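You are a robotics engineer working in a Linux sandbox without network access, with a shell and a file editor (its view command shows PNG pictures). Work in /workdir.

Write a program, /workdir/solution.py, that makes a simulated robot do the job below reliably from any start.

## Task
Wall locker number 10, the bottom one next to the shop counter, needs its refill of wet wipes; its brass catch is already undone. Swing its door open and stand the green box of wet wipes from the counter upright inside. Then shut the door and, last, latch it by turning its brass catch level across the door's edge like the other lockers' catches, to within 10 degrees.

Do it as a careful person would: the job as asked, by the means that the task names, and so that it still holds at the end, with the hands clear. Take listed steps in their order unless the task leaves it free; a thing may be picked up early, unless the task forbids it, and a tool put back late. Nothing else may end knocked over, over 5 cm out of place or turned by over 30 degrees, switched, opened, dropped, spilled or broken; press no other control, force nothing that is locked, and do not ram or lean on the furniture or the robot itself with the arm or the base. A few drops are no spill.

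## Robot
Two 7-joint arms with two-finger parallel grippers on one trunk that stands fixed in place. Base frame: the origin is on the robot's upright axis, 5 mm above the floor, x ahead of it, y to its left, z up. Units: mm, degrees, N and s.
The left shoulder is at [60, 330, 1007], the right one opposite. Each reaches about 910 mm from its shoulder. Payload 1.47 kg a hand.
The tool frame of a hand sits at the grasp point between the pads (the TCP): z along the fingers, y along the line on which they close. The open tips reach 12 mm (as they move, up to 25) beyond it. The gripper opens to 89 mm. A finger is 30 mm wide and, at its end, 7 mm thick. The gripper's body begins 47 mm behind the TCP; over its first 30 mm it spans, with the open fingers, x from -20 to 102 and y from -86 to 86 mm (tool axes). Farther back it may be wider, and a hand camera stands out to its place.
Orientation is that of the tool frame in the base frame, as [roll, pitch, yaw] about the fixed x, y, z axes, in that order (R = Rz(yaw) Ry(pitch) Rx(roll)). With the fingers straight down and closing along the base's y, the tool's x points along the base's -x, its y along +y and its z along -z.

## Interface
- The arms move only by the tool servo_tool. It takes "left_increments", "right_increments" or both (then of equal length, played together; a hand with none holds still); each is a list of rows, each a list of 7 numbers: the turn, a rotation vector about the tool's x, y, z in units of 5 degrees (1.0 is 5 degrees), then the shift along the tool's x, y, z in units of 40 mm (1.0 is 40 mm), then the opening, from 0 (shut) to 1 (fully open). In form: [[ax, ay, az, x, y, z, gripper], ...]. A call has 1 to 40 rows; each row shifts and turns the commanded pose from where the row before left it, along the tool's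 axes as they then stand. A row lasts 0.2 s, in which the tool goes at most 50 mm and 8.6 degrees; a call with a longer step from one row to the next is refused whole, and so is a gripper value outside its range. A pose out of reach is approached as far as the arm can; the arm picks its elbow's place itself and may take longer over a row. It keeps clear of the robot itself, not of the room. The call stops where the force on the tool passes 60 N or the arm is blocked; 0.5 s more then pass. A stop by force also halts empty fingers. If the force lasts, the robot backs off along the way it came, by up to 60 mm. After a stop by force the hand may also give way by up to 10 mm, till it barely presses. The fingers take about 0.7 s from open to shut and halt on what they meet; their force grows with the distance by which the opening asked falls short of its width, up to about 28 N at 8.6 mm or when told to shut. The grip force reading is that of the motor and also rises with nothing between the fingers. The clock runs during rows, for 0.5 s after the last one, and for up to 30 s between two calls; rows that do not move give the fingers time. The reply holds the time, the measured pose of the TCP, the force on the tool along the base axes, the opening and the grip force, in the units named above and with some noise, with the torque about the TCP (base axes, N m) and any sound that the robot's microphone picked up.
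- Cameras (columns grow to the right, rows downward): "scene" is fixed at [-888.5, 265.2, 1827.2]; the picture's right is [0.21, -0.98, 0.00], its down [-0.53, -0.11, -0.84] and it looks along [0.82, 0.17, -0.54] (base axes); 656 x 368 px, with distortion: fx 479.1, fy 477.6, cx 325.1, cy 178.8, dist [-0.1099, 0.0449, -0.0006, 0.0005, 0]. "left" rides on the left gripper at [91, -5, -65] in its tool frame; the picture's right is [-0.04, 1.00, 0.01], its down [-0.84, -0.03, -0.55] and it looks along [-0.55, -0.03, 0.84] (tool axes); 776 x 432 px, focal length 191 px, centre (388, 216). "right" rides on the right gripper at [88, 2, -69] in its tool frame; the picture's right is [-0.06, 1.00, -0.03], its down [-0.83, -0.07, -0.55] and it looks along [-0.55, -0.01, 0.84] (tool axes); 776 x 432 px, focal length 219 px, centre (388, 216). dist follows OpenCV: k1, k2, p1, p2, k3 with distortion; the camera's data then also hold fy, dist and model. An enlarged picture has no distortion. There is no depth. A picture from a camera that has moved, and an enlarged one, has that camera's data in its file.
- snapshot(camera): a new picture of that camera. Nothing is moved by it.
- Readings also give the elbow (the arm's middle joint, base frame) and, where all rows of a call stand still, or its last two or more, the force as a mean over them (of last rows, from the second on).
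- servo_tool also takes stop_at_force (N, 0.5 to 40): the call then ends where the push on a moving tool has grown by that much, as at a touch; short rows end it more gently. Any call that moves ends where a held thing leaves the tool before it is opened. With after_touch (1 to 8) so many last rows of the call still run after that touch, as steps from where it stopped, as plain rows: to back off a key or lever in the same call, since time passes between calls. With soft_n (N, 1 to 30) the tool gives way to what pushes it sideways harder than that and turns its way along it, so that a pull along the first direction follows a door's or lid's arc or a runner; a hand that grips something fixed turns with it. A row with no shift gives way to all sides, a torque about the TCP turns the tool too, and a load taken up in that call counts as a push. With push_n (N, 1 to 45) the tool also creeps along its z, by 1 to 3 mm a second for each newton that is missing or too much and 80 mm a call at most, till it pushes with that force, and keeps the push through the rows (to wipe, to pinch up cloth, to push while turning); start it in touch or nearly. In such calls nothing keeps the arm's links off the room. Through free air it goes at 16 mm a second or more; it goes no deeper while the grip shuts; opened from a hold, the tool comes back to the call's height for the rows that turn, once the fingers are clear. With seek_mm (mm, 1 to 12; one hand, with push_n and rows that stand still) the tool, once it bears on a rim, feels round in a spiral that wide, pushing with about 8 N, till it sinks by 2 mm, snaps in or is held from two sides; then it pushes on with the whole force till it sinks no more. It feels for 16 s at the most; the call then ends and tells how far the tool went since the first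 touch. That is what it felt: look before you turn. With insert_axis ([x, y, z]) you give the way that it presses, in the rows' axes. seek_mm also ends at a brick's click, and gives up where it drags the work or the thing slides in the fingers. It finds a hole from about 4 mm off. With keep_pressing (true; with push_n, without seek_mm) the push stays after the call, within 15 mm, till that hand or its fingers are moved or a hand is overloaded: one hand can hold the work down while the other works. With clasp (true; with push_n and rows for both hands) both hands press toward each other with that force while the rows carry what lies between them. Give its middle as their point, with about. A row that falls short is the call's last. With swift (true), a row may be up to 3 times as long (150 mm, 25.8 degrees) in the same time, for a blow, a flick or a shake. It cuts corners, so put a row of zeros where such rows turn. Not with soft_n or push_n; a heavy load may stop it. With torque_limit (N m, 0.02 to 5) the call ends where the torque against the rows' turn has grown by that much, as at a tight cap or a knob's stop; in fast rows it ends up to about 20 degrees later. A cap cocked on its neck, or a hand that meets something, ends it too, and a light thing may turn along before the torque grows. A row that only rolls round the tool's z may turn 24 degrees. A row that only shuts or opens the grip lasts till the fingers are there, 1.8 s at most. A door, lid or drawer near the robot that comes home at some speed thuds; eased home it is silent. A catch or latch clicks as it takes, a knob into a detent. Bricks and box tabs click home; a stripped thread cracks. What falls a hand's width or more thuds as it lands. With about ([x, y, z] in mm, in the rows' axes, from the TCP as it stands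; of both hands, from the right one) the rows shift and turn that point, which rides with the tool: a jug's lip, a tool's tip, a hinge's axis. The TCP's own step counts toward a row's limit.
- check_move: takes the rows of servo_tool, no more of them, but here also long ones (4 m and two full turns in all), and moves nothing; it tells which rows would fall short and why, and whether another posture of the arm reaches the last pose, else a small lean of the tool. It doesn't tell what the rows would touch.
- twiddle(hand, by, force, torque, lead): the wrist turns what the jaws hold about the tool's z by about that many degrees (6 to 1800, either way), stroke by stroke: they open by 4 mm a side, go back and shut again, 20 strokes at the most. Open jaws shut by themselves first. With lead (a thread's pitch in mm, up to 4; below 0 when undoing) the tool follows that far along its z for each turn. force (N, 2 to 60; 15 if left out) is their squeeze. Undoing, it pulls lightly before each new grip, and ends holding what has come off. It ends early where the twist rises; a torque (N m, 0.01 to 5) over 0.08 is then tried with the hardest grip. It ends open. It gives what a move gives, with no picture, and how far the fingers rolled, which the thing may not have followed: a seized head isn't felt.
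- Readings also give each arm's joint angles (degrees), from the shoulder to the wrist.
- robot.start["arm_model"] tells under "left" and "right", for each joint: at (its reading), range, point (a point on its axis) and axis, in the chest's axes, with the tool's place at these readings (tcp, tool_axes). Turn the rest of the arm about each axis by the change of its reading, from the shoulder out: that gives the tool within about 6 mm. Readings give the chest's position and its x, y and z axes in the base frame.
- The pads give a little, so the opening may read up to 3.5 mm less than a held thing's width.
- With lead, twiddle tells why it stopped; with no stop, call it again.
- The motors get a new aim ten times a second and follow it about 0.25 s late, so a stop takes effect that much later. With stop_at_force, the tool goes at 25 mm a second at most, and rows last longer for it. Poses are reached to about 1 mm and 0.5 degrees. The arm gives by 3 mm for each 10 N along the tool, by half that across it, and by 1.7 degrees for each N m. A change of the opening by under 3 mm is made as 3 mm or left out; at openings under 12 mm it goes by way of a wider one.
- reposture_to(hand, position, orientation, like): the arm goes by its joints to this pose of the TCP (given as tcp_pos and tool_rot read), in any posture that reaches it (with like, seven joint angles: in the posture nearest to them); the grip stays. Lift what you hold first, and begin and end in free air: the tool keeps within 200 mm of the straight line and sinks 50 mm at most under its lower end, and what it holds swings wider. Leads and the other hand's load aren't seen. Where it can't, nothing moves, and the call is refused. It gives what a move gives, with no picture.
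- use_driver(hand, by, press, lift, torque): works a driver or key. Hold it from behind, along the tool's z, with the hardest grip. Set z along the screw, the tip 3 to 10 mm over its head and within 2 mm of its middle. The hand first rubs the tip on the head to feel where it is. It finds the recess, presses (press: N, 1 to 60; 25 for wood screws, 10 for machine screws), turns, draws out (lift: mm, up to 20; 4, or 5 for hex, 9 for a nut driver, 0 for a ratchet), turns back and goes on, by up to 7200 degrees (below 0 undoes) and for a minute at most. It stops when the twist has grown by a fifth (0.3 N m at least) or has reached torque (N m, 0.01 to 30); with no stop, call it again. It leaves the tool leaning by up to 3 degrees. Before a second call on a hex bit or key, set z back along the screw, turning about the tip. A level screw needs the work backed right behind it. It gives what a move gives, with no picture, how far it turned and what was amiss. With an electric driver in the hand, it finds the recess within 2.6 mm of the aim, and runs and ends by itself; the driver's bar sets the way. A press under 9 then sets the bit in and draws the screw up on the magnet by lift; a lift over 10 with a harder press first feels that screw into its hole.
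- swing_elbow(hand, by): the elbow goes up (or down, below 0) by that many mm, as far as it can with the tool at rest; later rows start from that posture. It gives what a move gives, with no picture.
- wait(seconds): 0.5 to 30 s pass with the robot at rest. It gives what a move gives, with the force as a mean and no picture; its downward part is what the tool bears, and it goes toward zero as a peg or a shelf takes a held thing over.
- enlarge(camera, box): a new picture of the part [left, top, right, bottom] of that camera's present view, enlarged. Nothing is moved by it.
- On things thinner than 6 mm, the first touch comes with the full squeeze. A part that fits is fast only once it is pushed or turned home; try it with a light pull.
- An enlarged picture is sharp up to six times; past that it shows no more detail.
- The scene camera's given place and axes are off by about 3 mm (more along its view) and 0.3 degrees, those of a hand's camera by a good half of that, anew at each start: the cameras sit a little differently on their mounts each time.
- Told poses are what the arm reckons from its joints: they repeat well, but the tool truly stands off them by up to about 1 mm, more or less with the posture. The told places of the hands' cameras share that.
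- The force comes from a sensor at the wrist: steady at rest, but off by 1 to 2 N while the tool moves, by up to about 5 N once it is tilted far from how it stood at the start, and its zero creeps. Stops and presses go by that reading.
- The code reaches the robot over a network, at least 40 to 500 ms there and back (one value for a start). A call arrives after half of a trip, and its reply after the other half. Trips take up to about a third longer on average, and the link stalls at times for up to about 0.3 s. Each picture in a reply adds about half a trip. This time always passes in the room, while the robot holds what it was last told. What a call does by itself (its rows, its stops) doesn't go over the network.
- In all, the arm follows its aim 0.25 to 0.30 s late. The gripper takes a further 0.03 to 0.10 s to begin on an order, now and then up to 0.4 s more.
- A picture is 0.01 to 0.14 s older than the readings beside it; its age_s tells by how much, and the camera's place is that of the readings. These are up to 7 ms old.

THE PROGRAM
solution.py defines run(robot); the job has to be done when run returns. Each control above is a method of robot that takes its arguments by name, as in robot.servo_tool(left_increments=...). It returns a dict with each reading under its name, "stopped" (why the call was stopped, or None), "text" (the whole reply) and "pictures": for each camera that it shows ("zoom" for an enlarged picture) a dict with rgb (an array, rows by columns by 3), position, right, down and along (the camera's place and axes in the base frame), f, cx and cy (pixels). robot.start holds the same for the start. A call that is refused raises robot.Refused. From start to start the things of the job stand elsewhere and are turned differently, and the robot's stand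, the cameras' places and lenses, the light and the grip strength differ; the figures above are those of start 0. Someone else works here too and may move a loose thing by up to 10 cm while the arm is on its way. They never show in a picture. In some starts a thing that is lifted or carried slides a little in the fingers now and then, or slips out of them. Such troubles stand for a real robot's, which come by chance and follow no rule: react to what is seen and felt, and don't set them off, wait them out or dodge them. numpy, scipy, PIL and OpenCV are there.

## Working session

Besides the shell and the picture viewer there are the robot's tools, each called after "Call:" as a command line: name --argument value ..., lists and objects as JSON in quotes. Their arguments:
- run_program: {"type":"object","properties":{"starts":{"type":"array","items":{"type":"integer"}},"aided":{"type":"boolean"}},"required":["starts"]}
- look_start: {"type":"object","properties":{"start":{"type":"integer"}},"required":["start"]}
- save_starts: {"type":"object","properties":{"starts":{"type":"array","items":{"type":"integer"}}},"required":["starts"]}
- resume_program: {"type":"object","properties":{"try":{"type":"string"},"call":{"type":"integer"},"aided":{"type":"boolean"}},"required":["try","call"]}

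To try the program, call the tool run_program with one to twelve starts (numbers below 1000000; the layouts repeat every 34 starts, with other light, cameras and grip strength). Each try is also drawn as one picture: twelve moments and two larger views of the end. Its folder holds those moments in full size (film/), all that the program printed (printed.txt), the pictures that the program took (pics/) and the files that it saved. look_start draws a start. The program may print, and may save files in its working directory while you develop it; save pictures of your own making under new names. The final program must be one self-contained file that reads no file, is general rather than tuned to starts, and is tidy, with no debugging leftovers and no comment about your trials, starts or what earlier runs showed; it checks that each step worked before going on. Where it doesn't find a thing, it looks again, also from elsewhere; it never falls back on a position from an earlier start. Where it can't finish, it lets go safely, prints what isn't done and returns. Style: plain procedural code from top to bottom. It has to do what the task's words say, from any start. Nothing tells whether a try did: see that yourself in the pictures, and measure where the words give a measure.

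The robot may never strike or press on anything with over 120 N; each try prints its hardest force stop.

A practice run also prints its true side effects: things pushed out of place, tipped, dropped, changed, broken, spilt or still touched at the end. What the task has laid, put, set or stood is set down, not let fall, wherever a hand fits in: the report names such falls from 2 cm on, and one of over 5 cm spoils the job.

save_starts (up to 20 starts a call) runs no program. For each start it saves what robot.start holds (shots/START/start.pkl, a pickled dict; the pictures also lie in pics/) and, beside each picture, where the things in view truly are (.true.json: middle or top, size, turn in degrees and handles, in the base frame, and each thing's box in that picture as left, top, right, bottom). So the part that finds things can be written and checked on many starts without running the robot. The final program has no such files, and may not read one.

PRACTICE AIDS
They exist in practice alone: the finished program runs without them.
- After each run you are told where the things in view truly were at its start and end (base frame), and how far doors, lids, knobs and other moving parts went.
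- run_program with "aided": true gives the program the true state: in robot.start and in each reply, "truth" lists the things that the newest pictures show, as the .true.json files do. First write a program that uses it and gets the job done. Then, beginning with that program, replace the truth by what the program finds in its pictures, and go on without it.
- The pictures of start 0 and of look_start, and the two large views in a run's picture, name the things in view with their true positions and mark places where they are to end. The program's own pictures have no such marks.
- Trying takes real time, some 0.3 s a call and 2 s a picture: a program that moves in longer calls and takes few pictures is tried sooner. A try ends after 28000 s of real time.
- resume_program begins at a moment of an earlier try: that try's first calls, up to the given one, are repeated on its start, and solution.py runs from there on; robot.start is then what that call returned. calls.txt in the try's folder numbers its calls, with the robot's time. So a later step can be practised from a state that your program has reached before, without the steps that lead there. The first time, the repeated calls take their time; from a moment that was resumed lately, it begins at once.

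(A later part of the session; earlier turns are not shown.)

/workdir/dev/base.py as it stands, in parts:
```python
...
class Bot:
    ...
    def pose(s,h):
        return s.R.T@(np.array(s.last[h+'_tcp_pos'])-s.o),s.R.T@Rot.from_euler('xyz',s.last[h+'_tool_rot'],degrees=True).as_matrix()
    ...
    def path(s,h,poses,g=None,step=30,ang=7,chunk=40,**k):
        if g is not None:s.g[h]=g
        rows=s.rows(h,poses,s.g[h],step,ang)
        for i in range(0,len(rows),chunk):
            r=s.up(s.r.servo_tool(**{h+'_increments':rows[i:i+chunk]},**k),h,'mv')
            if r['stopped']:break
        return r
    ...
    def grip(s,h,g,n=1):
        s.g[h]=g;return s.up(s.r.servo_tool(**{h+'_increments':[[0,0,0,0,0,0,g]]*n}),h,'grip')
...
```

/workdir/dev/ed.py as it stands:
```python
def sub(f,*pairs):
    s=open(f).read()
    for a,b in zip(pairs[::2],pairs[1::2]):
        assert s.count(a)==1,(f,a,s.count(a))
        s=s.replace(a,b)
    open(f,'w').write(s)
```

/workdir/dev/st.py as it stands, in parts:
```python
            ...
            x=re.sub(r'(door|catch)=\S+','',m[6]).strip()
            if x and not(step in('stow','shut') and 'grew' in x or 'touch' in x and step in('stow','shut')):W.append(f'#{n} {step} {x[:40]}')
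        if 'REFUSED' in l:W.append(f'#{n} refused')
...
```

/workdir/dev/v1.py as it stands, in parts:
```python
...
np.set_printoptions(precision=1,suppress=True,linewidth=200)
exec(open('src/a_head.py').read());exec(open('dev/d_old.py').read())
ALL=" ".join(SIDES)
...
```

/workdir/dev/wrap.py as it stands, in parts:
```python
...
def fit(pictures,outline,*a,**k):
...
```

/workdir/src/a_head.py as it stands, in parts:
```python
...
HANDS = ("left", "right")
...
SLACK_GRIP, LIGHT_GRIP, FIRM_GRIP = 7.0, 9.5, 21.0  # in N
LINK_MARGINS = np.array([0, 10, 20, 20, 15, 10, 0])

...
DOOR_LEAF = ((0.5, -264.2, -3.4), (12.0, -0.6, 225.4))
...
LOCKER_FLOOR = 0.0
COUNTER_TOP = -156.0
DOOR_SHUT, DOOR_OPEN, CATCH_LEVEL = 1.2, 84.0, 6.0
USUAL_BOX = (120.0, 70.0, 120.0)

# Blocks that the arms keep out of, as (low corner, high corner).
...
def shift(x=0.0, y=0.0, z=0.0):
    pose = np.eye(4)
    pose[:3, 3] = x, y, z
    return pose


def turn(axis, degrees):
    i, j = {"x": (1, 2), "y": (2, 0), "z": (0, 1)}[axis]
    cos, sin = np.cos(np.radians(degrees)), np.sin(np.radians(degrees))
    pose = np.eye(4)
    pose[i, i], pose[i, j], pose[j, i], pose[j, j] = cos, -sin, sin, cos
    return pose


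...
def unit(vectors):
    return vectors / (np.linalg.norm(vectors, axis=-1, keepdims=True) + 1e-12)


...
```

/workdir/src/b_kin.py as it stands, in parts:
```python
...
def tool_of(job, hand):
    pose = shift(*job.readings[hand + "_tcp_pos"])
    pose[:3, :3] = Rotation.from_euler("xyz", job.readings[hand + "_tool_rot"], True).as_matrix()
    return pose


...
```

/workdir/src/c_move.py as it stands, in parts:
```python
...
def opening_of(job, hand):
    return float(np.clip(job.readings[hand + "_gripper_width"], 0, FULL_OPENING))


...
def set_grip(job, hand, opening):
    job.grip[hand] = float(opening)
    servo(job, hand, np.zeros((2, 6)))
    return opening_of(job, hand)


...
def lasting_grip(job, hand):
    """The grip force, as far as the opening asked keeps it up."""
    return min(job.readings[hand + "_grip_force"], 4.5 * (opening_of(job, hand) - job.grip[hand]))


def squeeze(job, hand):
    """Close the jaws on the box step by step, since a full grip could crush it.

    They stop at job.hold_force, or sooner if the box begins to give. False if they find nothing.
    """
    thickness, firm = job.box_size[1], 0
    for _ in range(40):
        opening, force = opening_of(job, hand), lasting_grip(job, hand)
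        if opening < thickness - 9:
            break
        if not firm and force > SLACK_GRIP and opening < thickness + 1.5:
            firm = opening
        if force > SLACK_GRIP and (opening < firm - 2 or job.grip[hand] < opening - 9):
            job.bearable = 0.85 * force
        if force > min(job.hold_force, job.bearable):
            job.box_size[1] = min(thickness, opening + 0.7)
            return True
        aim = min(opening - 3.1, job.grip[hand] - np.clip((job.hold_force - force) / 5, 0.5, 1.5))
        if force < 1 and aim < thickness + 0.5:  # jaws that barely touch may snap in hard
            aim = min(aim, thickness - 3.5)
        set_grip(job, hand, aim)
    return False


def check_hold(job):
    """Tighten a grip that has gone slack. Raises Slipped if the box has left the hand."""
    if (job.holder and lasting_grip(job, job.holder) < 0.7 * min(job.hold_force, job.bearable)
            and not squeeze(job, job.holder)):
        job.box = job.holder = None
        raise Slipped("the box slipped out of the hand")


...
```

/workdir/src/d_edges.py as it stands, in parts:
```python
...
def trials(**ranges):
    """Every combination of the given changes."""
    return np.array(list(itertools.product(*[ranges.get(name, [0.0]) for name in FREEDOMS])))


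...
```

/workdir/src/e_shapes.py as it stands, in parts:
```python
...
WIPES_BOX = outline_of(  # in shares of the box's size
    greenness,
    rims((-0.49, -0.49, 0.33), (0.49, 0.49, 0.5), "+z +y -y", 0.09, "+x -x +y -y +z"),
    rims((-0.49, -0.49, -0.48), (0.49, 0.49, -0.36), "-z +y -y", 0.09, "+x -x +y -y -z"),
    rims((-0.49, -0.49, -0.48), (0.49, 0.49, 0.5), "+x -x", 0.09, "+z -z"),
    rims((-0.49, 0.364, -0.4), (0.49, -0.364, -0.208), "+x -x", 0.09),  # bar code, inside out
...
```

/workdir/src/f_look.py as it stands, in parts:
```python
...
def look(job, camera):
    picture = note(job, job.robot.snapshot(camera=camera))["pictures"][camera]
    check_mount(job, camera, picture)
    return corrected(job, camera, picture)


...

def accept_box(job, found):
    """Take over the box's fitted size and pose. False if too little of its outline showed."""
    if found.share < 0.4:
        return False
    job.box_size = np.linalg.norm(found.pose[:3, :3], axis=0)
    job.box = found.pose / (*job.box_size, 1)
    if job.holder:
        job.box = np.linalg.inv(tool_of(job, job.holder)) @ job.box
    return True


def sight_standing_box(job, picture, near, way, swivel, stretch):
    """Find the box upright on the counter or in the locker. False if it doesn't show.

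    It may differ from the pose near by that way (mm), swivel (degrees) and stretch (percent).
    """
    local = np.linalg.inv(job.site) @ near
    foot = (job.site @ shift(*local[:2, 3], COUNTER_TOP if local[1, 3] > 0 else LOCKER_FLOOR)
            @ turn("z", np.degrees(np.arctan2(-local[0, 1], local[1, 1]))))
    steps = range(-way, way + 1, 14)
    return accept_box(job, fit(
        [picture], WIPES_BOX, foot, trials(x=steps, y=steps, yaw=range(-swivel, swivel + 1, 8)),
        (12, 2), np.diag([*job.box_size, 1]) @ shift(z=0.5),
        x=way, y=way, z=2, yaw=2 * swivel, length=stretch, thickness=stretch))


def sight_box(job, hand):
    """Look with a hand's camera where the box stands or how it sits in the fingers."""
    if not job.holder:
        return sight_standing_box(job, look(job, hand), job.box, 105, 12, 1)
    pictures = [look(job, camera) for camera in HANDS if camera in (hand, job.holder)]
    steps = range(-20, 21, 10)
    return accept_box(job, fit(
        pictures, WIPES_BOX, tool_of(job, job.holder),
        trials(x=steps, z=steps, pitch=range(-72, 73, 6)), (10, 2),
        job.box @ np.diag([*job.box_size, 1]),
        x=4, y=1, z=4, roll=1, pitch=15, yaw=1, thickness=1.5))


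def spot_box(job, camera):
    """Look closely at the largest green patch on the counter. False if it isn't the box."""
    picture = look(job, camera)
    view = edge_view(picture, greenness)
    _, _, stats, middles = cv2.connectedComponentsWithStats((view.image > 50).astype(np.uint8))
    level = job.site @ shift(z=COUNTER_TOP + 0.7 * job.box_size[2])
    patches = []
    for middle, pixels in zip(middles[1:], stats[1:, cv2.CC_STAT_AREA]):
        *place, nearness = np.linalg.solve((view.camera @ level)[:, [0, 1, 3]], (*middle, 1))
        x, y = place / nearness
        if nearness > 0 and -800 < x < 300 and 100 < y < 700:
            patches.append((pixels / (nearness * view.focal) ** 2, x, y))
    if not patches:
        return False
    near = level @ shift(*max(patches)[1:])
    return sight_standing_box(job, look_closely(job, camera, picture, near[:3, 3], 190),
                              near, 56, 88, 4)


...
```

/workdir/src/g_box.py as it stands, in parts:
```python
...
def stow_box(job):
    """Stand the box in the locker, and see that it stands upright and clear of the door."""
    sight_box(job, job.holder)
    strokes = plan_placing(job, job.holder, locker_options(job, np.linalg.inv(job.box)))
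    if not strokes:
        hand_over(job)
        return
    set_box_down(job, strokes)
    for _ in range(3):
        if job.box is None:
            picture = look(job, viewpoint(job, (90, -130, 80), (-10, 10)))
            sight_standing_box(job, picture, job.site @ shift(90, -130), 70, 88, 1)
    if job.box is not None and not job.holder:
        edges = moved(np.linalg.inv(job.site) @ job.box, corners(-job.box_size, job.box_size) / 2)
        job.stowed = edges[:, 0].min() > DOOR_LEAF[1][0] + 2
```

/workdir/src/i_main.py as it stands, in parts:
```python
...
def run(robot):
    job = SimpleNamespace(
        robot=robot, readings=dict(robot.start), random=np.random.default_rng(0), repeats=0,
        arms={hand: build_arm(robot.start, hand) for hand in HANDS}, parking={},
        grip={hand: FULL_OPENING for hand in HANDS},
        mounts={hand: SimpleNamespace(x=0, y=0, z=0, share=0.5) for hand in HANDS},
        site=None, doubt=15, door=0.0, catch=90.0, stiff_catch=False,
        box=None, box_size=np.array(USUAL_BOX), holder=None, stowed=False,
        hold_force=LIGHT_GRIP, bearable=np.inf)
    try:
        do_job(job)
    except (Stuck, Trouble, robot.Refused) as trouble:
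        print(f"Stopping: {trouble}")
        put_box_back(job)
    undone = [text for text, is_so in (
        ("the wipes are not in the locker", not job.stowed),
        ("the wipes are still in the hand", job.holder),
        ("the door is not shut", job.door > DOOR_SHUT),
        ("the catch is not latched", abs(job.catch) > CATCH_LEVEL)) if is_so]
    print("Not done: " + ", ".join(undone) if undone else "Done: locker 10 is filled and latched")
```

View /workdir/pics/r2.png

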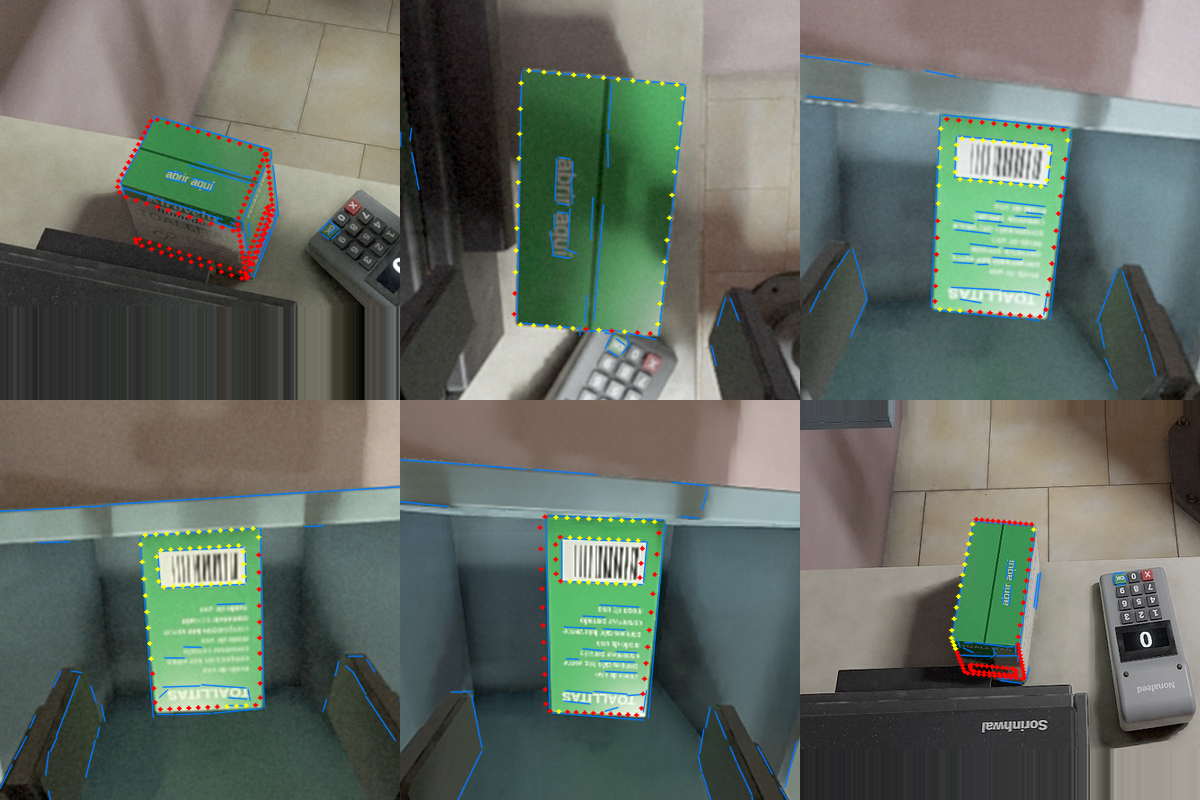

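```bash
cd /workdir && export OMP_NUM_THREADS=1 OPENBLAS_NUM_THREADS=1 && python - <<'E'
import sys;sys.path.insert(0,'dev')
from ed import sub
s=open('src/e_shapes.py').read().replace('-0.48)','-0.493)');open('src/e_shapes.py','w').write(s)
s=open('src/f_look.py').read()
a=s.index('def accept_box');b=s.index('def spot_box')
s=s[:a]+'''def sight_standing_box(job, picture, near, way, swivel, stretch):
    """Find the box upright on the counter or in the locker. False if it doesn't show.

    It may differ from the pose near by that way (mm), swivel (degrees) and stretch (percent).
    """
    local = np.linalg.inv(job.site) @ near
    foot = (job.site @ shift(*local[:2, 3], COUNTER_TOP if local[1, 3] > 0 else LOCKER_FLOOR)
            @ turn("z", np.degrees(np.arctan2(-local[0, 1], local[1, 1]))))
    steps, angles = range(-way, way + 1, 14), range(-swivel, swivel + 1, 8)
    box = fit([picture], WIPES_BOX, foot, trials(x=steps, y=steps, yaw=angles), (12, 2),
              np.diag([*job.box_size, 1]) @ shift(z=0.5),
              x=way, y=way, z=1.5, yaw=2 * swivel, length=stretch, thickness=2 * stretch)
    if box.share < 0.4:
        return False
    job.box_size = np.linalg.norm(box.pose[:3, :3], axis=0)
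    job.box = box.pose / (*job.box_size, 1)
    return True


def sight_box(job, hand):
    """Look with a hand's camera where the box stands or how it sits in the fingers."""
    if not job.holder:
        return sight_standing_box(job, look(job, hand), job.box, 105, 12, 0.8)
    pictures = [look(job, camera) for camera in HANDS if camera in (hand, job.holder)]
    tool, steps = tool_of(job, job.holder), range(-20, 21, 10)
    box = fit(pictures, WIPES_BOX, tool, trials(x=steps, z=steps, pitch=range(-72, 73, 6)), (10, 2),
              job.box @ np.diag([*job.box_size, 1]),
              x=4, y=1, z=4, roll=1, pitch=15, yaw=1, thickness=0.7)
    if box.share < 0.4:
        return False
    job.box = np.linalg.inv(tool) @ box.pose
    job.box[:3, :3] = Rotation.from_matrix(unit(job.box[:3, :3].T).T).as_matrix()
    return True


'''+s[b:]
s=s.replace("near, 56, 88, 4)","near, 56, 88, 3)")
open('src/f_look.py','w').write(s)
s=open('src/c_move.py').read()
a=s.index('def squeeze');b=s.index('def check_hold')
s=s[:a]+'''def watch_for_dent(job, opening, force):
    """Lower the force that the box is trusted to bear, once it begins to give."""
    width = opening + force / BOX_STIFFNESS
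    job.sound_width = job.sound_width or min(width, job.box_size[1] - 0.5)
    if width < job.sound_width - 1.3:
        job.bearable, job.sound_width = max(0.8 * force, SLACK_GRIP), width


def squeeze(job, hand):
    """Close the jaws on the box step by step, since a full grip could crush it.

    They stop at job.hold_force, or sooner if the box begins to give. False if they find nothing.
    """
    thickness = job.box_size[1]
    for _ in range(40):
        opening, force = opening_of(job, hand), lasting_grip(job, hand)
        if opening < thickness - 9:
            break
        square = opening < thickness + 1.5
        if force > SLACK_GRIP and square:
            watch_for_dent(job, opening, force)
        at_full_squeeze = force > SLACK_GRIP and job.grip[hand] < opening - 9
        if force > min(job.hold_force, job.bearable) or at_full_squeeze:
            job.box_size[1] = opening + 0.7 if square else thickness
            return True
        aim = min(opening - 3.1, job.grip[hand] - np.clip((job.hold_force - force) / 5, 0.5, 1.5))
        if force < 1 and aim < thickness + 0.5:  # jaws that barely touch may snap in hard
            aim = min(aim, thickness - 3.5)
        set_grip(job, hand, aim)
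    return False


'''+s[b:]
open('src/c_move.py','w').write(s)
sub('src/a_head.py','USUAL_BOX = (120.0, 70.0, 120.0)\n','','LINK_MARGINS =','USUAL_BOX, BOX_STIFFNESS = (120.0, 70.0, 120.0), 10.0  # in mm, and N for each mm\nLINK_MARGINS =')
sub('src/i_main.py','bearable=np.inf)','bearable=np.inf, sound_width=None)')
sub('src/g_box.py','> DOOR_LEAF[1][0] + 2','> 4')
sub('dev/st.py',"not(step in('stow','shut') and 'grew' in x or 'touch' in x and step in('stow','shut'))","not(step in('stow','shut') and ('changed by' in x or 'click' in x))")
E
sh dev/b.sh
```

```text
undefined y top
undefined place top
unused []
long [] lines 1476
fields []
```

Call:
run_program --starts '[119,120,121,122,123,124,125,126]' --aided true

```text
start 119: the program ran to its end; ended at 292 s after 166 calls; force stops 0; side effects: none; picture: runs/024_start119/film.png
truly, at the start (base frame, mm): locker ten door middle [683.0, 302.0, 1141.0], turned to 0.0 degrees (shut 0.0, open 88.0); wet wipes box middle [627.0, 645.0, 939.0], turned 69.0 degrees; locker ten catch middle [656.0, 160.0, 1170.0], turned to 90.0 degrees (shut 0.0, open 90.0); locker eight door middle [657.0, 13.0, 1381.0], turned to 0.0 degrees (shut 0.0, open 88.0); locker eleven catch middle [632.0, -120.0, 1161.0], turned to -0.0 degrees (shut 0.0, open 90.0); locker eleven door middle [657.0, 13.0, 1141.0], turned to 0.0 degrees (shut 0.0, open 88.0); locker eight catch middle [632.0, -120.0, 1401.0], turned to -0.0 degrees (shut 0.0, open 90.0); locker seven catch middle [657.0, 169.0, 1401.0], turned to -0.0 degrees (shut 0.0, open 90.0); locker seven door middle [683.0, 302.0, 1381.0], turned to 0.0 degrees (shut 0.0, open 88.0); locker nine door middle [632.0, -276.0, 1381.0], turned to 0.0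 degrees (shut 0.0, open 88.0); locker twelve door middle [632.0, -276.0, 1141.0], turned to 0.0 degrees (shut 0.0, open 88.0)
truly, at the end (base frame, mm): locker ten door middle [683.0, 302.0, 1141.0], turned to 0.0 degrees (shut 0.0, open 88.0); locker ten catch middle [657.0, 169.0, 1161.0], turned to -0.0 degrees (shut 0.0, open 90.0); locker seven catch middle [657.0, 169.0, 1401.0], turned to -0.0 degrees (shut 0.0, open 90.0); locker seven door middle [683.0, 302.0, 1381.0], turned to 0.0 degrees (shut 0.0, open 88.0); locker eleven catch middle [632.0, -120.0, 1161.0], turned to -0.0 degrees (shut 0.0, open 90.0); locker eleven door middle [657.0, 13.0, 1141.0], turned to 0.0 degrees (shut 0.0, open 88.0); locker eight door middle [657.0, 13.0, 1381.0], turned to 0.0 degrees (shut 0.0, open 88.0); locker eight catch middle [632.0, -120.0, 1401.0], turned to -0.0 degrees (shut 0.0, open 90.0); locker twelve door middle [632.0, -276.0, 1141.0], turned to 0.0 degrees (shut 0.0, open 88.0); locker nine door middle [632.0, -276.0, 1381.0], turned to 0.0 degrees (shut 0.0, open 88.0); locker twelve catch middle [606.0, -409.0, 1161.0], turned to -0.0 degrees (shut 0.0, open 90.0); locker four door middle [683.0, 302.0, 1621.0], turned to 0.0 degrees (shut 0.0, open 88.0); strawberry cologne bottle middle [447.0, -574.0, 1280.0], turned -179.0 degrees; locker five door middle [657.0, 13.0, 1621.0], turned to 0.0 degrees (shut 0.0, open 88.0)
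truly, parts that move: locker ten door turns from 0 (shut) to 88 (open) degrees: 0 at the start, 0 to 84.9 on the way, 0 at the end; locker ten catch turns from 0 (shut) to 90 (open) degrees: 90 at the start, -0 to 90 on the way, -0 at the end; locker eight door turns from 0 (shut) to 88 (open) degrees: 0 at the start, 0 to 0 on the way, 0 at the end; locker eleven catch turns from 0 (shut) to 90 (open) degrees: -0 at the start, -0 to -0 on the way, -0 at the end; locker eleven door turns from 0 (shut) to 88 (open) degrees: 0 at the start, 0 to 0 on the way, 0 at the end; locker eight catch turns from 0 (shut) to 90 (open) degrees: -0 at the start, -0 to -0 on the way, -0 at the end; locker seven catch turns from 0 (shut) to 90 (open) degrees: -0 at the start, -0 to -0 on the way, -0 at the end; locker seven door turns from 0 (shut) to 88 (open) degrees: 0 at the start, 0 to 0 on the way, 0 at the end
> pick_up_box | > hand_over | > hand_over | > turn_catch | Done: locker 10 is filled and latched

start 120: the program ran to its end; ended at 257 s after 151 calls; force stops 0; side effects: none; picture: runs/024_start120/film.png
truly, at the start (base frame, mm): locker ten door middle [579.0, -210.0, 1146.0], turned to 0.0 degrees (shut 0.0, open 88.0); wet wipes box middle [775.0, 45.0, 941.0], turned 5.0 degrees; locker ten catch middle [473.0, -309.0, 1174.0], turned to 90.0 degrees (shut 0.0, open 90.0); locker eight door middle [388.0, -429.0, 1386.0], turned to 0.0 degrees (shut 0.0, open 88.0); locker seven catch middle [479.0, -303.0, 1405.0], turned to -0.0 degrees (shut 0.0, open 90.0); locker eleven door middle [388.0, -429.0, 1146.0], turned to 0.0 degrees (shut 0.0, open 88.0); locker eleven catch middle [289.0, -521.0, 1165.0], turned to -0.0 degrees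 (shut 0.0, open 90.0); locker eight catch middle [289.0, -521.0, 1405.0], turned to -0.0 degrees (shut 0.0, open 90.0); locker seven door middle [579.0, -210.0, 1386.0], turned to 0.0 degrees (shut 0.0, open 88.0); locker five door middle [388.0, -429.0, 1626.0], turned to 0.0 degrees (shut 0.0, open 88.0); locker nine door middle [198.0, -647.0, 1386.0], turned to 0.0 degrees (shut 0.0, open 88.0); locker twelve door middle [198.0, -647.0, 1146.0], turned to 0.0 degrees (shut 0.0, open 88.0); card reader cancel key middle [570.0, 224.0, 904.0], slid to -0.0 (shut 0.0, open 2.0)
truly, at the end (base frame, mm): locker ten door middle [579.0, -210.0, 1146.0], turned to -0.0 degrees (shut 0.0, open 88.0); locker ten catch middle [479.0, -303.0, 1165.0], turned to -0.0 degrees (shut 0.0, open 90.0); locker eight door middle [388.0, -429.0, 1386.0], turned to 0.0 degrees (shut 0.0, open 88.0); locker seven catch middle [479.0, -303.0, 1405.0], turned to -0.0 degrees (shut 0.0, open 90.0); locker eleven door middle [388.0, -429.0, 1146.0], turned to -0.0 degrees (shut 0.0, open 88.0); locker eight catch middle [289.0, -521.0, 1405.0], turned to -0.0 degrees (shut 0.0, open 90.0); locker seven door middle [579.0, -210.0, 1386.0], turned to 0.0 degrees (shut 0.0, open 88.0); locker eleven catch middle [289.0, -521.0, 1165.0], turned to -0.0 degrees (shut 0.0, open 90.0); locker nine door middle [198.0, -647.0, 1386.0], turned to 0.0 degrees (shut 0.0, open 88.0); locker five door middle [388.0, -429.0, 1626.0], turned to 0.0 degrees (shut 0.0, open 88.0); locker twelve door middle [198.0, -647.0, 1146.0], turned to 0.0 degrees (shut 0.0, open 88.0); locker four door middle [579.0, -210.0, 1626.0], turned to 0.0 degrees (shut 0.0, open 88.0)
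truly, parts that move: locker ten door turns from 0 (shut) to 88 (open) degrees: 0 at the start, 0 to 83.7 on the way, -0 at the end; locker ten catch turns from 0 (shut) to 90 (open) degrees: 90 at the start, -0 to 90 on the way, -0 at the end; locker eight door turns from 0 (shut) to 88 (open) degrees: 0 at the start, 0 to 0 on the way, 0 at the end; locker seven catch turns from 0 (shut) to 90 (open) degrees: -0 at the start, -0 to -0 on the way, -0 at the end; locker eleven door turns from 0 (shut) to 88 (open) degrees: 0 at the start, 0 to 0 on the way, -0 at the end; locker eleven catch turns from 0 (shut) to 90 (open) degrees: -0 at the start, -0 to -0 on the way, -0 at the end; locker eight catch turns from 0 (shut) to 90 (open) degrees: -0 at the start, -0 to -0 on the way, -0 at the end; locker seven door turns from 0 (shut) to 88 (open) degrees: 0 at the start, 0 to 0 on the way, 0 at the end
> pick_up_box | > hand_over | > turn_catch | > turn_catch | Done: locker 10 is filled and latched

start 121: the program ran to its end; ended at 282 s after 180 calls; force stops 0; side effects: none; picture: runs/024_start121/film.png
truly, at the start (base frame, mm): locker ten door middle [639.0, 342.0, 1140.0], turned to 0.0 degrees (shut 0.0, open 88.0); wet wipes box middle [492.0, 652.0, 935.0], turned 2.0 degrees; locker ten catch middle [634.0, 197.0, 1169.0], turned to 90.0 degrees (shut 0.0, open 90.0); locker eight door middle [658.0, 53.0, 1380.0], turned to 0.0 degrees (shut 0.0, open 88.0); locker eleven door middle [658.0, 53.0, 1140.0], turned to 0.0 degrees (shut 0.0, open 88.0); locker eleven catch middle [652.0, -83.0, 1160.0], turned to -0.0 degrees (shut 0.0, open 90.0); locker eight catch middle [652.0, -83.0, 1400.0], turned to -0.0 degrees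 (shut 0.0, open 90.0); locker seven catch middle [634.0, 206.0, 1400.0], turned to -0.0 degrees (shut 0.0, open 90.0)
truly, at the end (base frame, mm): locker ten door middle [639.0, 342.0, 1140.0], turned to 0.0 degrees (shut 0.0, open 88.0); locker ten catch middle [634.0, 206.0, 1160.0], turned to 0.0 degrees (shut 0.0, open 90.0); locker seven catch middle [634.0, 206.0, 1400.0], turned to -0.0 degrees (shut 0.0, open 90.0); locker seven door middle [639.0, 342.0, 1380.0], turned to 0.0 degrees (shut 0.0, open 88.0); locker eight door middle [658.0, 53.0, 1380.0], turned to 0.0 degrees (shut 0.0, open 88.0); locker eleven door middle [658.0, 53.0, 1140.0], turned to 0.0 degrees (shut 0.0, open 88.0); locker eight catch middle [652.0, -83.0, 1400.0], turned to -0.0 degrees (shut 0.0, open 90.0); locker eleven catch middle [652.0, -83.0, 1160.0], turned to -0.0 degrees (shut 0.0, open 90.0); locker four door middle [639.0, 342.0, 1620.0], turned to 0.0 degrees (shut 0.0, open 88.0); locker five door middle [658.0, 53.0, 1620.0], turned to 0.0 degrees (shut 0.0, open 88.0)
truly, parts that move: locker ten door turns from 0 (shut) to 88 (open) degrees: 0 at the start, 0 to 84 on the way, 0 at the end; locker ten catch turns from 0 (shut) to 90 (open) degrees: 90 at the start, -0 to 90 on the way, 0 at the end; locker eight door turns from 0 (shut) to 88 (open) degrees: 0 at the start, 0 to 0 on the way, 0 at the end; locker eleven door turns from 0 (shut) to 88 (open) degrees: 0 at the start, 0 to 0 on the way, 0 at the end; locker eleven catch turns from 0 (shut) to 90 (open) degrees: -0 at the start, -0 to -0 on the way, -0 at the end; locker eight catch turns from 0 (shut) to 90 (open) degrees: -0 at the start, -0 to -0 on the way, -0 at the end; locker seven catch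 turns from 0 (shut) to 90 (open) degrees: -0 at the start, -0 to -0 on the way, -0 at the end; locker seven door turns from 0 (shut) to 88 (open) degrees: 0 at the start, 0 to 0 on the way, 0 at the end
> pick_up_box | > hand_over | > hand_over | > turn_catch | Done: locker 10 is filled and latched

start 122: the program ran to its end; ended at 175 s after 126 calls; force stops 0; side effects: none; picture: runs/024_start122/film.png
truly, at the start (base frame, mm): locker ten door middle [431.0, -600.0, 1146.0], turned to 0.0 degrees (shut 0.0, open 88.0); wet wipes box middle [752.0, -362.0, 944.0], turned -154.0 degrees; locker ten catch middle [286.0, -601.0, 1174.0], turned to 90.0 degrees (shut 0.0, open 90.0); locker seven catch middle [295.0, -600.0, 1405.0], turned to -0.0 degrees (shut 0.0, open 90.0); locker seven door middle [431.0, -600.0, 1386.0], turned to 0.0 degrees (shut 0.0, open 88.0); locker eight door middle [142.0, -629.0, 1386.0], turned to 0.0 degrees (shut 0.0, open 88.0); locker eleven door middle [142.0, -629.0, 1146.0], turned to 0.0 degrees (shut 0.0, open 88.0); locker four door middle [431.0, -600.0, 1626.0], turned to 0.0 degrees (shut 0.0, open 88.0); locker eleven catch middle [6.0, -629.0, 1165.0], turned to -0.0 degrees (shut 0.0, open 90.0)
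truly, at the end (base frame, mm): locker ten door middle [531.0, -452.0, 1146.0], turned to 84.7 degrees (shut 0.0, open 88.0); wet wipes box middle [451.0, -696.0, 1100.0], turned 111.0 degrees; locker ten catch middle [286.0, -601.0, 1174.0], turned to 90.0 degrees (shut 0.0, open 90.0); locker eleven door middle [142.0, -629.0, 1146.0], turned to 0.0 degrees (shut 0.0, open 88.0); locker seven door middle [431.0, -600.0, 1386.0], turned to 0.0 degrees (shut 0.0, open 88.0); locker seven catch middle [295.0, -600.0, 1405.0], turned to -0.0 degrees (shut 0.0, open 90.0); locker eight door middle [142.0, -629.0, 1386.0], turned to 0.0 degrees (shut 0.0, open 88.0); locker eleven catch middle [6.0, -629.0, 1165.0], turned to -0.0 degrees (shut 0.0, open 90.0)
truly, parts that move: locker ten door turns from 0 (shut) to 88 (open) degrees: 0 at the start, 0 to 84.7 on the way, 84.7 at the end; locker ten catch turns from 0 (shut) to 90 (open) degrees: 90 at the start, 90 to 90 on the way, 90 at the end; locker seven catch turns from 0 (shut) to 90 (open) degrees: -0 at the start, -0 to -0 on the way, -0 at the end; locker seven door turns from 0 (shut) to 88 (open) degrees: 0 at the start, 0 to 0 on the way, 0 at the end; locker eight door turns from 0 (shut) to 88 (open) degrees: 0 at the start, 0 to 0 on the way, 0 at the end; locker eleven door turns from 0 (shut) to 88 (open) degrees: 0 at the start, 0 to 0 on the way, 0 at the end; locker four door turns from 0 (shut) to 88 (open) degrees: 0 at the start, 0 to 0 on the way, 0 at the end; locker eleven catch turns from 0 (shut) to 90 (open) degrees: -0 at the start, -0 to -0 on the way, -0 at the end
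> pick_up_box | > hand_over | > hand_over | Trying again: found no clear way to the door's knob | Trying again: found no clear way to the door's knob | Trying again: found no clear way to the door's knob | Trying again: found no clear way to the door's knob | Trying again: found no clear way to the door's knob | Trying again: found no clear way to the door's knob | Trying again: found no clear way to the door's knob | Trying again: found no clear way to the door's knob | Stopping: gave up on the step shut_door | > put_box_back | Not done: the door is not shut, the catch is not latched

start 123: the program ran to its end; ended at 318 s after 175 calls; force stops 0; side effects: none; picture: runs/024_start123/film.png
truly, at the start (base frame, mm): locker ten door middle [633.0, -177.0, 1144.0], turned to 0.0 degrees (shut 0.0, open 88.0); wet wipes box middle [778.0, 127.0, 941.0], turned -7.0 degrees; locker ten catch middle [520.0, -268.0, 1173.0], turned to 90.0 degrees (shut 0.0, open 90.0); locker eight door middle [425.0, -380.0, 1384.0], turned to 0.0 degrees (shut 0.0, open 88.0); locker eleven door middle [425.0, -380.0, 1144.0], turned to 0.0 degrees (shut 0.0, open 88.0); locker eleven catch middle [319.0, -464.0, 1164.0], turned to -0.0 degrees (shut 0.0, open 90.0); locker seven catch middle [526.0, -262.0, 1404.0], turned to -0.0 degrees (shut 0.0, open 90.0); locker eight catch middle [319.0, -464.0, 1404.0], turned to -0.0 degrees (shut 0.0, open 90.0); locker seven door middle [633.0, -177.0, 1384.0], turned to 0.0 degrees (shut 0.0, open 88.0); locker nine door middle [218.0, -582.0, 1384.0], turned to 0.0 degrees (shut 0.0, open 88.0); locker twelve door middle [218.0, -582.0, 1144.0], turned to 0.0 degrees (shut 0.0, open 88.0); locker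 five door middle [425.0, -380.0, 1624.0], turned to 0.0 degrees (shut 0.0, open 88.0)
truly, at the end (base frame, mm): locker ten door middle [633.0, -177.0, 1144.0], turned to 0.0 degrees (shut 0.0, open 88.0); wet wipes box middle [693.0, -244.0, 1097.0], turned 134.0 degrees; locker ten catch middle [526.0, -262.0, 1164.0], turned to 1.4 degrees (shut 0.0, open 90.0); locker eleven door middle [425.0, -380.0, 1144.0], turned to 0.0 degrees (shut 0.0, open 88.0); locker seven catch middle [526.0, -262.0, 1404.0], turned to -0.0 degrees (shut 0.0, open 90.0); locker seven door middle [633.0, -177.0, 1384.0], turned to 0.0 degrees (shut 0.0, open 88.0); locker eleven catch middle [319.0, -464.0, 1164.0], turned to -0.0 degrees (shut 0.0, open 90.0); locker eight door middle [425.0, -380.0, 1384.0], turned to 0.0 degrees (shut 0.0, open 88.0); kitchen scale tare button middle [226.0, 763.0, 897.0], slid to -0.0 (shut 0.0, open 2.0)
truly, parts that move: locker ten door turns from 0 (shut) to 88 (open) degrees: 0 at the start, 0 to 83.6 on the way, 0 at the end; locker ten catch turns from 0 (shut) to 90 (open) degrees: 90 at the start, 1.4 to 90 on the way, 1.4 at the end; locker eight door turns from 0 (shut) to 88 (open) degrees: 0 at the start, 0 to 0 on the way, 0 at the end; locker eleven door turns from 0 (shut) to 88 (open) degrees: 0 at the start, 0 to 0 on the way, 0 at the end; locker eleven catch turns from 0 (shut) to 90 (open) degrees: -0 at the start, -0 to -0 on the way, -0 at the end; locker seven catch turns from 0 (shut) to 90 (open) degrees: -0 at the start, -0 to -0 on the way, -0 at the end; locker eight catch turns from 0 (shut) to 90 (open) degrees: -0 at the start, -0 to -0 on the way, -0 at the end; locker seven door turns from 0 (shut) to 88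 (open) degrees: 0 at the start, 0 to 0 on the way, 0 at the end
> pick_up_box | > hand_over | > turn_catch | > turn_catch | Done: locker 10 is filled and latched

start 124: the program ran to its end; ended at 259 s after 168 calls; force stops 0; side effects: none; picture: runs/024_start124/film.png
truly, at the start (base frame, mm): locker ten door middle [741.0, 254.0, 1155.0], turned to 0.0 degrees (shut 0.0, open 88.0); wet wipes box middle [641.0, 598.0, 946.0], turned -88.0 degrees; locker ten catch middle [719.0, 111.0, 1183.0], turned to 90.0 degrees (shut 0.0, open 90.0); locker eight door middle [725.0, -36.0, 1395.0], turned to 0.0 degrees (shut 0.0, open 88.0); locker eleven door middle [725.0, -36.0, 1155.0], turned to 0.0 degrees (shut 0.0, open 88.0); locker eleven catch middle [704.0, -170.0, 1174.0], turned to -0.0 degrees (shut 0.0, open 90.0); locker seven catch middle [719.0, 120.0, 1414.0], turned to -0.0 degrees (shut 0.0, open 90.0); locker eight catch middle [704.0, -170.0, 1414.0], turned to -0.0 degrees (shut 0.0, open 90.0)
truly, at the end (base frame, mm): locker ten door middle [741.0, 254.0, 1155.0], turned to -0.0 degrees (shut 0.0, open 88.0); locker ten catch middle [719.0, 120.0, 1174.0], turned to 0.0 degrees (shut 0.0, open 90.0); locker seven catch middle [719.0, 120.0, 1414.0], turned to -0.0 degrees (shut 0.0, open 90.0); locker seven door middle [741.0, 254.0, 1395.0], turned to 0.0 degrees (shut 0.0, open 88.0); coconut cologne bottle middle [261.0, -617.0, 1293.0], turned -166.0 degrees; coconut cologne bottle middle [329.0, -620.0, 1293.0], turned 179.0 degrees; coconut cologne bottle middle [194.0, -615.0, 1293.0], turned -172.0 degrees; strawberry cologne bottle middle [397.0, -623.0, 1293.0], turned -169.0 degrees;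 locker eleven door middle [725.0, -36.0, 1155.0], turned to 0.0 degrees (shut 0.0, open 88.0); locker eight door middle [725.0, -36.0, 1395.0], turned to 0.0 degrees (shut 0.0, open 88.0); strawberry cologne bottle middle [465.0, -627.0, 1293.0], turned -170.0 degrees; coconut cologne bottle middle [326.0, -689.0, 1293.0], turned 164.0 degrees; coconut cologne bottle middle [193.0, -683.0, 1293.0], turned 160.0 degrees; strawberry cologne bottle middle [395.0, -693.0, 1293.0], turned -175.0 degrees; strawberry cologne bottle middle [535.0, -630.0, 1293.0], turned -177.0 degrees; strawberry cologne bottle middle [462.0, -699.0, 1293.0], turned 174.0 degrees
truly, parts that move: locker ten door turns from 0 (shut) to 88 (open) degrees: 0 at the start, 0 to 84.9 on the way, -0 at the end; locker ten catch turns from 0 (shut) to 90 (open) degrees: 90 at the start, -0 to 90 on the way, 0 at the end; locker eight door turns from 0 (shut) to 88 (open) degrees: 0 at the start, 0 to 0 on the way, 0 at the end; locker eleven door turns from 0 (shut) to 88 (open) degrees: 0 at the start, 0 to 0 on the way, 0 at the end; locker eleven catch turns from 0 (shut) to 90 (open) degrees: -0 at the start, -0 to -0 on the way, -0 at the end; locker seven catch turns from 0 (shut) to 90 (open) degrees: -0 at the start, -0 to -0 on the way, -0 at the end; locker eight catch turns from 0 (shut) to 90 (open) degrees: -0 at the start, -0 to -0 on the way, -0 at the end; locker seven door turns from 0 (shut) to 88 (open) degrees: 0 at the start, 0 to 0 on the way, 0 at the end
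> pick_up_box | > hand_over | > hand_over | > turn_catch | Done: locker 10 is filled and latched

start 125: the program ran to its end; ended at 274 s after 184 calls; force stops 0; side effects: none; picture: runs/024_start125/film.png
truly, at the start (base frame, mm): locker ten door middle [595.0, 409.0, 1140.0], turned to 0.0 degrees (shut 0.0, open 88.0); wet wipes box middle [356.0, 702.0, 934.0], turned -90.0 degrees; locker ten catch middle [594.0, 264.0, 1168.0], turned to 90.0 degrees (shut 0.0, open 90.0); locker seven door middle [595.0, 409.0, 1380.0], turned to 0.0 degrees (shut 0.0, open 88.0); locker eleven catch middle [619.0, -16.0, 1159.0], turned to -0.0 degrees (shut 0.0, open 90.0); locker eight door middle [621.0, 120.0, 1380.0], turned to 0.0 degrees (shut 0.0, open 88.0); locker seven catch middle [593.0, 273.0, 1399.0], turned to -0.0 degrees (shut 0.0, open 90.0); locker eight catch middle [619.0, -16.0, 1399.0], turned to -0.0 degrees (shut 0.0, open 90.0); locker eleven door middle [621.0, 120.0, 1140.0], turned to 0.0 degrees (shut 0.0, open 88.0); locker nine door middle [647.0, -169.0, 1380.0], turned to 0.0 degrees (shut 0.0, open 88.0); locker twelve door middle [647.0, -169.0, 1140.0], turned to 0.0 degrees (shut 0.0, open 88.0); locker four door middle [595.0, 409.0, 1620.0], turned to 0.0 degrees (shut 0.0, open 88.0)
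truly, at the end (base frame, mm): locker ten door middle [595.0, 409.0, 1140.0], turned to 0.0 degrees (shut 0.0, open 88.0); locker ten catch middle [593.0, 273.0, 1159.0], turned to -0.0 degrees (shut 0.0, open 90.0); locker seven catch middle [593.0, 273.0, 1399.0], turned to -0.0 degrees (shut 0.0, open 90.0); locker eight door middle [621.0, 120.0, 1380.0], turned to 0.0 degrees (shut 0.0, open 88.0); locker eleven door middle [621.0, 120.0, 1140.0], turned to 0.0 degrees (shut 0.0, open 88.0); locker seven door middle [595.0, 409.0, 1380.0], turned to 0.0 degrees (shut 0.0, open 88.0); locker eight catch middle [619.0, -16.0, 1399.0], turned to -0.0 degrees (shut 0.0, open 90.0); locker eleven catch middle [619.0, -16.0, 1159.0], turned to -0.0 degrees (shut 0.0, open 90.0); locker five door middle [621.0, 120.0, 1620.0], turned to 0.0 degrees (shut 0.0, open 88.0); locker four door middle [595.0, 409.0, 1620.0], turned to 0.0 degrees (shut 0.0, open 88.0)
truly, parts that move: locker ten door turns from 0 (shut) to 88 (open) degrees: 0 at the start, 0 to 84.1 on the way, 0 at the end; locker ten catch turns from 0 (shut) to 90 (open) degrees: 90 at the start, -0 to 90 on the way, -0 at the end; locker seven door turns from 0 (shut) to 88 (open) degrees: 0 at the start, 0 to 0 on the way, 0 at the end; locker eleven catch turns from 0 (shut) to 90 (open) degrees: -0 at the start, -0 to -0 on the way, -0 at the end; locker eight door turns from 0 (shut) to 88 (open) degrees: 0 at the start, 0 to 0 on the way, 0 at the end; locker seven catch turns from 0 (shut) to 90 (open) degrees: -0 at the start, -0 to -0 on the way, -0 at the end; locker eight catch turns from 0 (shut) to 90 (open) degrees: -0 at the start, -0 to -0 on the way, -0 at the end; locker eleven door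 turns from 0 (shut) to 88 (open) degrees: 0 at the start, 0 to 0 on the way, 0 at the end
> pick_up_box | > hand_over | > hand_over | > turn_catch | Done: locker 10 is filled and latched

start 126: the program ran to its end; ended at 267 s after 184 calls; force stops 0; side effects: none; picture: runs/024_start126/film.png
truly, at the start (base frame, mm): locker ten door middle [394.0, -675.0, 1152.0], turned to 0.0 degrees (shut 0.0, open 88.0); wet wipes box middle [718.0, -427.0, 950.0], turned -59.0 degrees; locker ten catch middle [249.0, -668.0, 1181.0], turned to 90.0 degrees (shut 0.0, open 90.0); locker seven catch middle [258.0, -668.0, 1412.0], turned to -0.0 degrees (shut 0.0, open 90.0)
truly, at the end (base frame, mm): locker ten door middle [394.0, -675.0, 1152.0], turned to 0.0 degrees (shut 0.0, open 88.0); locker ten catch middle [258.0, -668.0, 1172.0], turned to 0.0 degrees (shut 0.0, open 90.0); locker eleven door middle [105.0, -690.0, 1152.0], turned to 0.0 degrees (shut 0.0, open 88.0); locker seven catch middle [258.0, -668.0, 1412.0], turned to -0.0 degrees (shut 0.0, open 90.0); locker seven door middle [394.0, -675.0, 1392.0], turned to 0.0 degrees (shut 0.0, open 88.0); locker eleven catch middle [-31.0, -682.0, 1172.0], turned to -0.0 degrees (shut 0.0, open 90.0); locker eight door middle [105.0, -690.0, 1392.0], turned to 0.0 degrees (shut 0.0, open 88.0)
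truly, parts that move: locker ten door turns from 0 (shut) to 88 (open) degrees: 0 at the start, 0 to 84.8 on the way, 0 at the end; locker ten catch turns from 0 (shut) to 90 (open) degrees: 90 at the start, -0 to 90 on the way, 0 at the end; locker seven catch turns from 0 (shut) to 90 (open) degrees: -0 at the start, -0 to -0 on the way, -0 at the end; locker seven door turns from 0 (shut) to 88 (open) degrees: 0 at the start, 0 to 0 on the way, 0 at the end; card reader cancel key slides from 0 (shut) to 2 (open) mm: -0 at the start, -0 to -0 on the way, -0 at the end; card reader five key slides from 0 (shut) to 2 (open) mm: -0 at the start, -0 to -0 on the way, -0 at the end; card reader enter key slides from 0 (shut) to 2 (open) mm: -0 at the start, -0 to -0 on the way, -0 at the end; ticket button slides from 0 (shut) to 4 (open) mm: -0 at the start, -0 to -0 on the way, -0 at the end
> pick_up_box | > hand_over | > hand_over | > turn_catch | Done: locker 10 is filled and latched
```

```bash
cd /workdir && python dev/st.py 024
```

```text
024_start119 trav6 hand5 open9 shut7 turn14 grip11 w67.6..65.5 | #8 pick box sh0.59 [-11.4 7.6 2. ] yaw -0.5 size [1.4 0.5] tilt 0/0 | #70 open catch sh0.45 [3.8] | #113 refused
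024_start120 trav5 pick4 open7 stow6 shut7 turn4 grip17 w70.8..70.3 | #36 refused | #132 turn the force on the tool changed by as much
024_start121 trav5 pick3 hand5 open7 shut4 turn13 grip14 w71.6..71.2 | #11 pick box sh0.75 [-6. -2.6 -0.2] yaw -0.1 size [1.5 0.8] tilt 0/0
024_start122 trav5 pick3 open13 grip18 w66.8..65.2 | #11 pick box sh0.78 [-5.8 1.1 -0. ] yaw -0.4 size [2.2 1.6] tilt 0/0 | #113 refused
024_start123 trav4 pick4 open9 shut10 turn9 surv3 grip18 w70.7..70.4 | #10 pick box sh0.81 [5.1 3.8 0. ] yaw 0.2 size [ 1.7 -0.2] tilt 0/0 | #122 shut catch sh0.47 [3.3]
024_start124 trav4 pick4 hand4 open17 stow4 shut4 turn6 grip23 w65.5..65.2 | #11 pick box sh0.59 [-0.4 8.5 2. ] yaw -0.3 size [0.1 0.3] tilt 0/0 | #67 open catch sh0.44 [3.7] | #126 stow box sh0.68 [-5.2 0.9 -0.4] yaw 2.9 size [-0.5 0.9] tilt 0/0
024_start125 open10 shut5 turn8 grip12 w73.2..72.4 | #8 pick box sh0.79 [ 0.8 -4.8 -1.2] yaw -0.2 size [1.4 1.1] tilt 0/0 | #60 refused | #118 refused | #183 surv door sh0.58 [-2.2]
024_start126 trav4 pick4 open9 shut15 turn15 grip19 w64.8..64.4 | #12 pick box sh0.68 [2.9 5.8 0.8] yaw 0.1 size [1.7 0.8] tilt 0/0 | #72 open catch sh0.44 [4.2] | #150 shut catch sh0.46 [3.9]
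size bias [ 0.8    -0.2625] [0.6164414  0.49481689]
```

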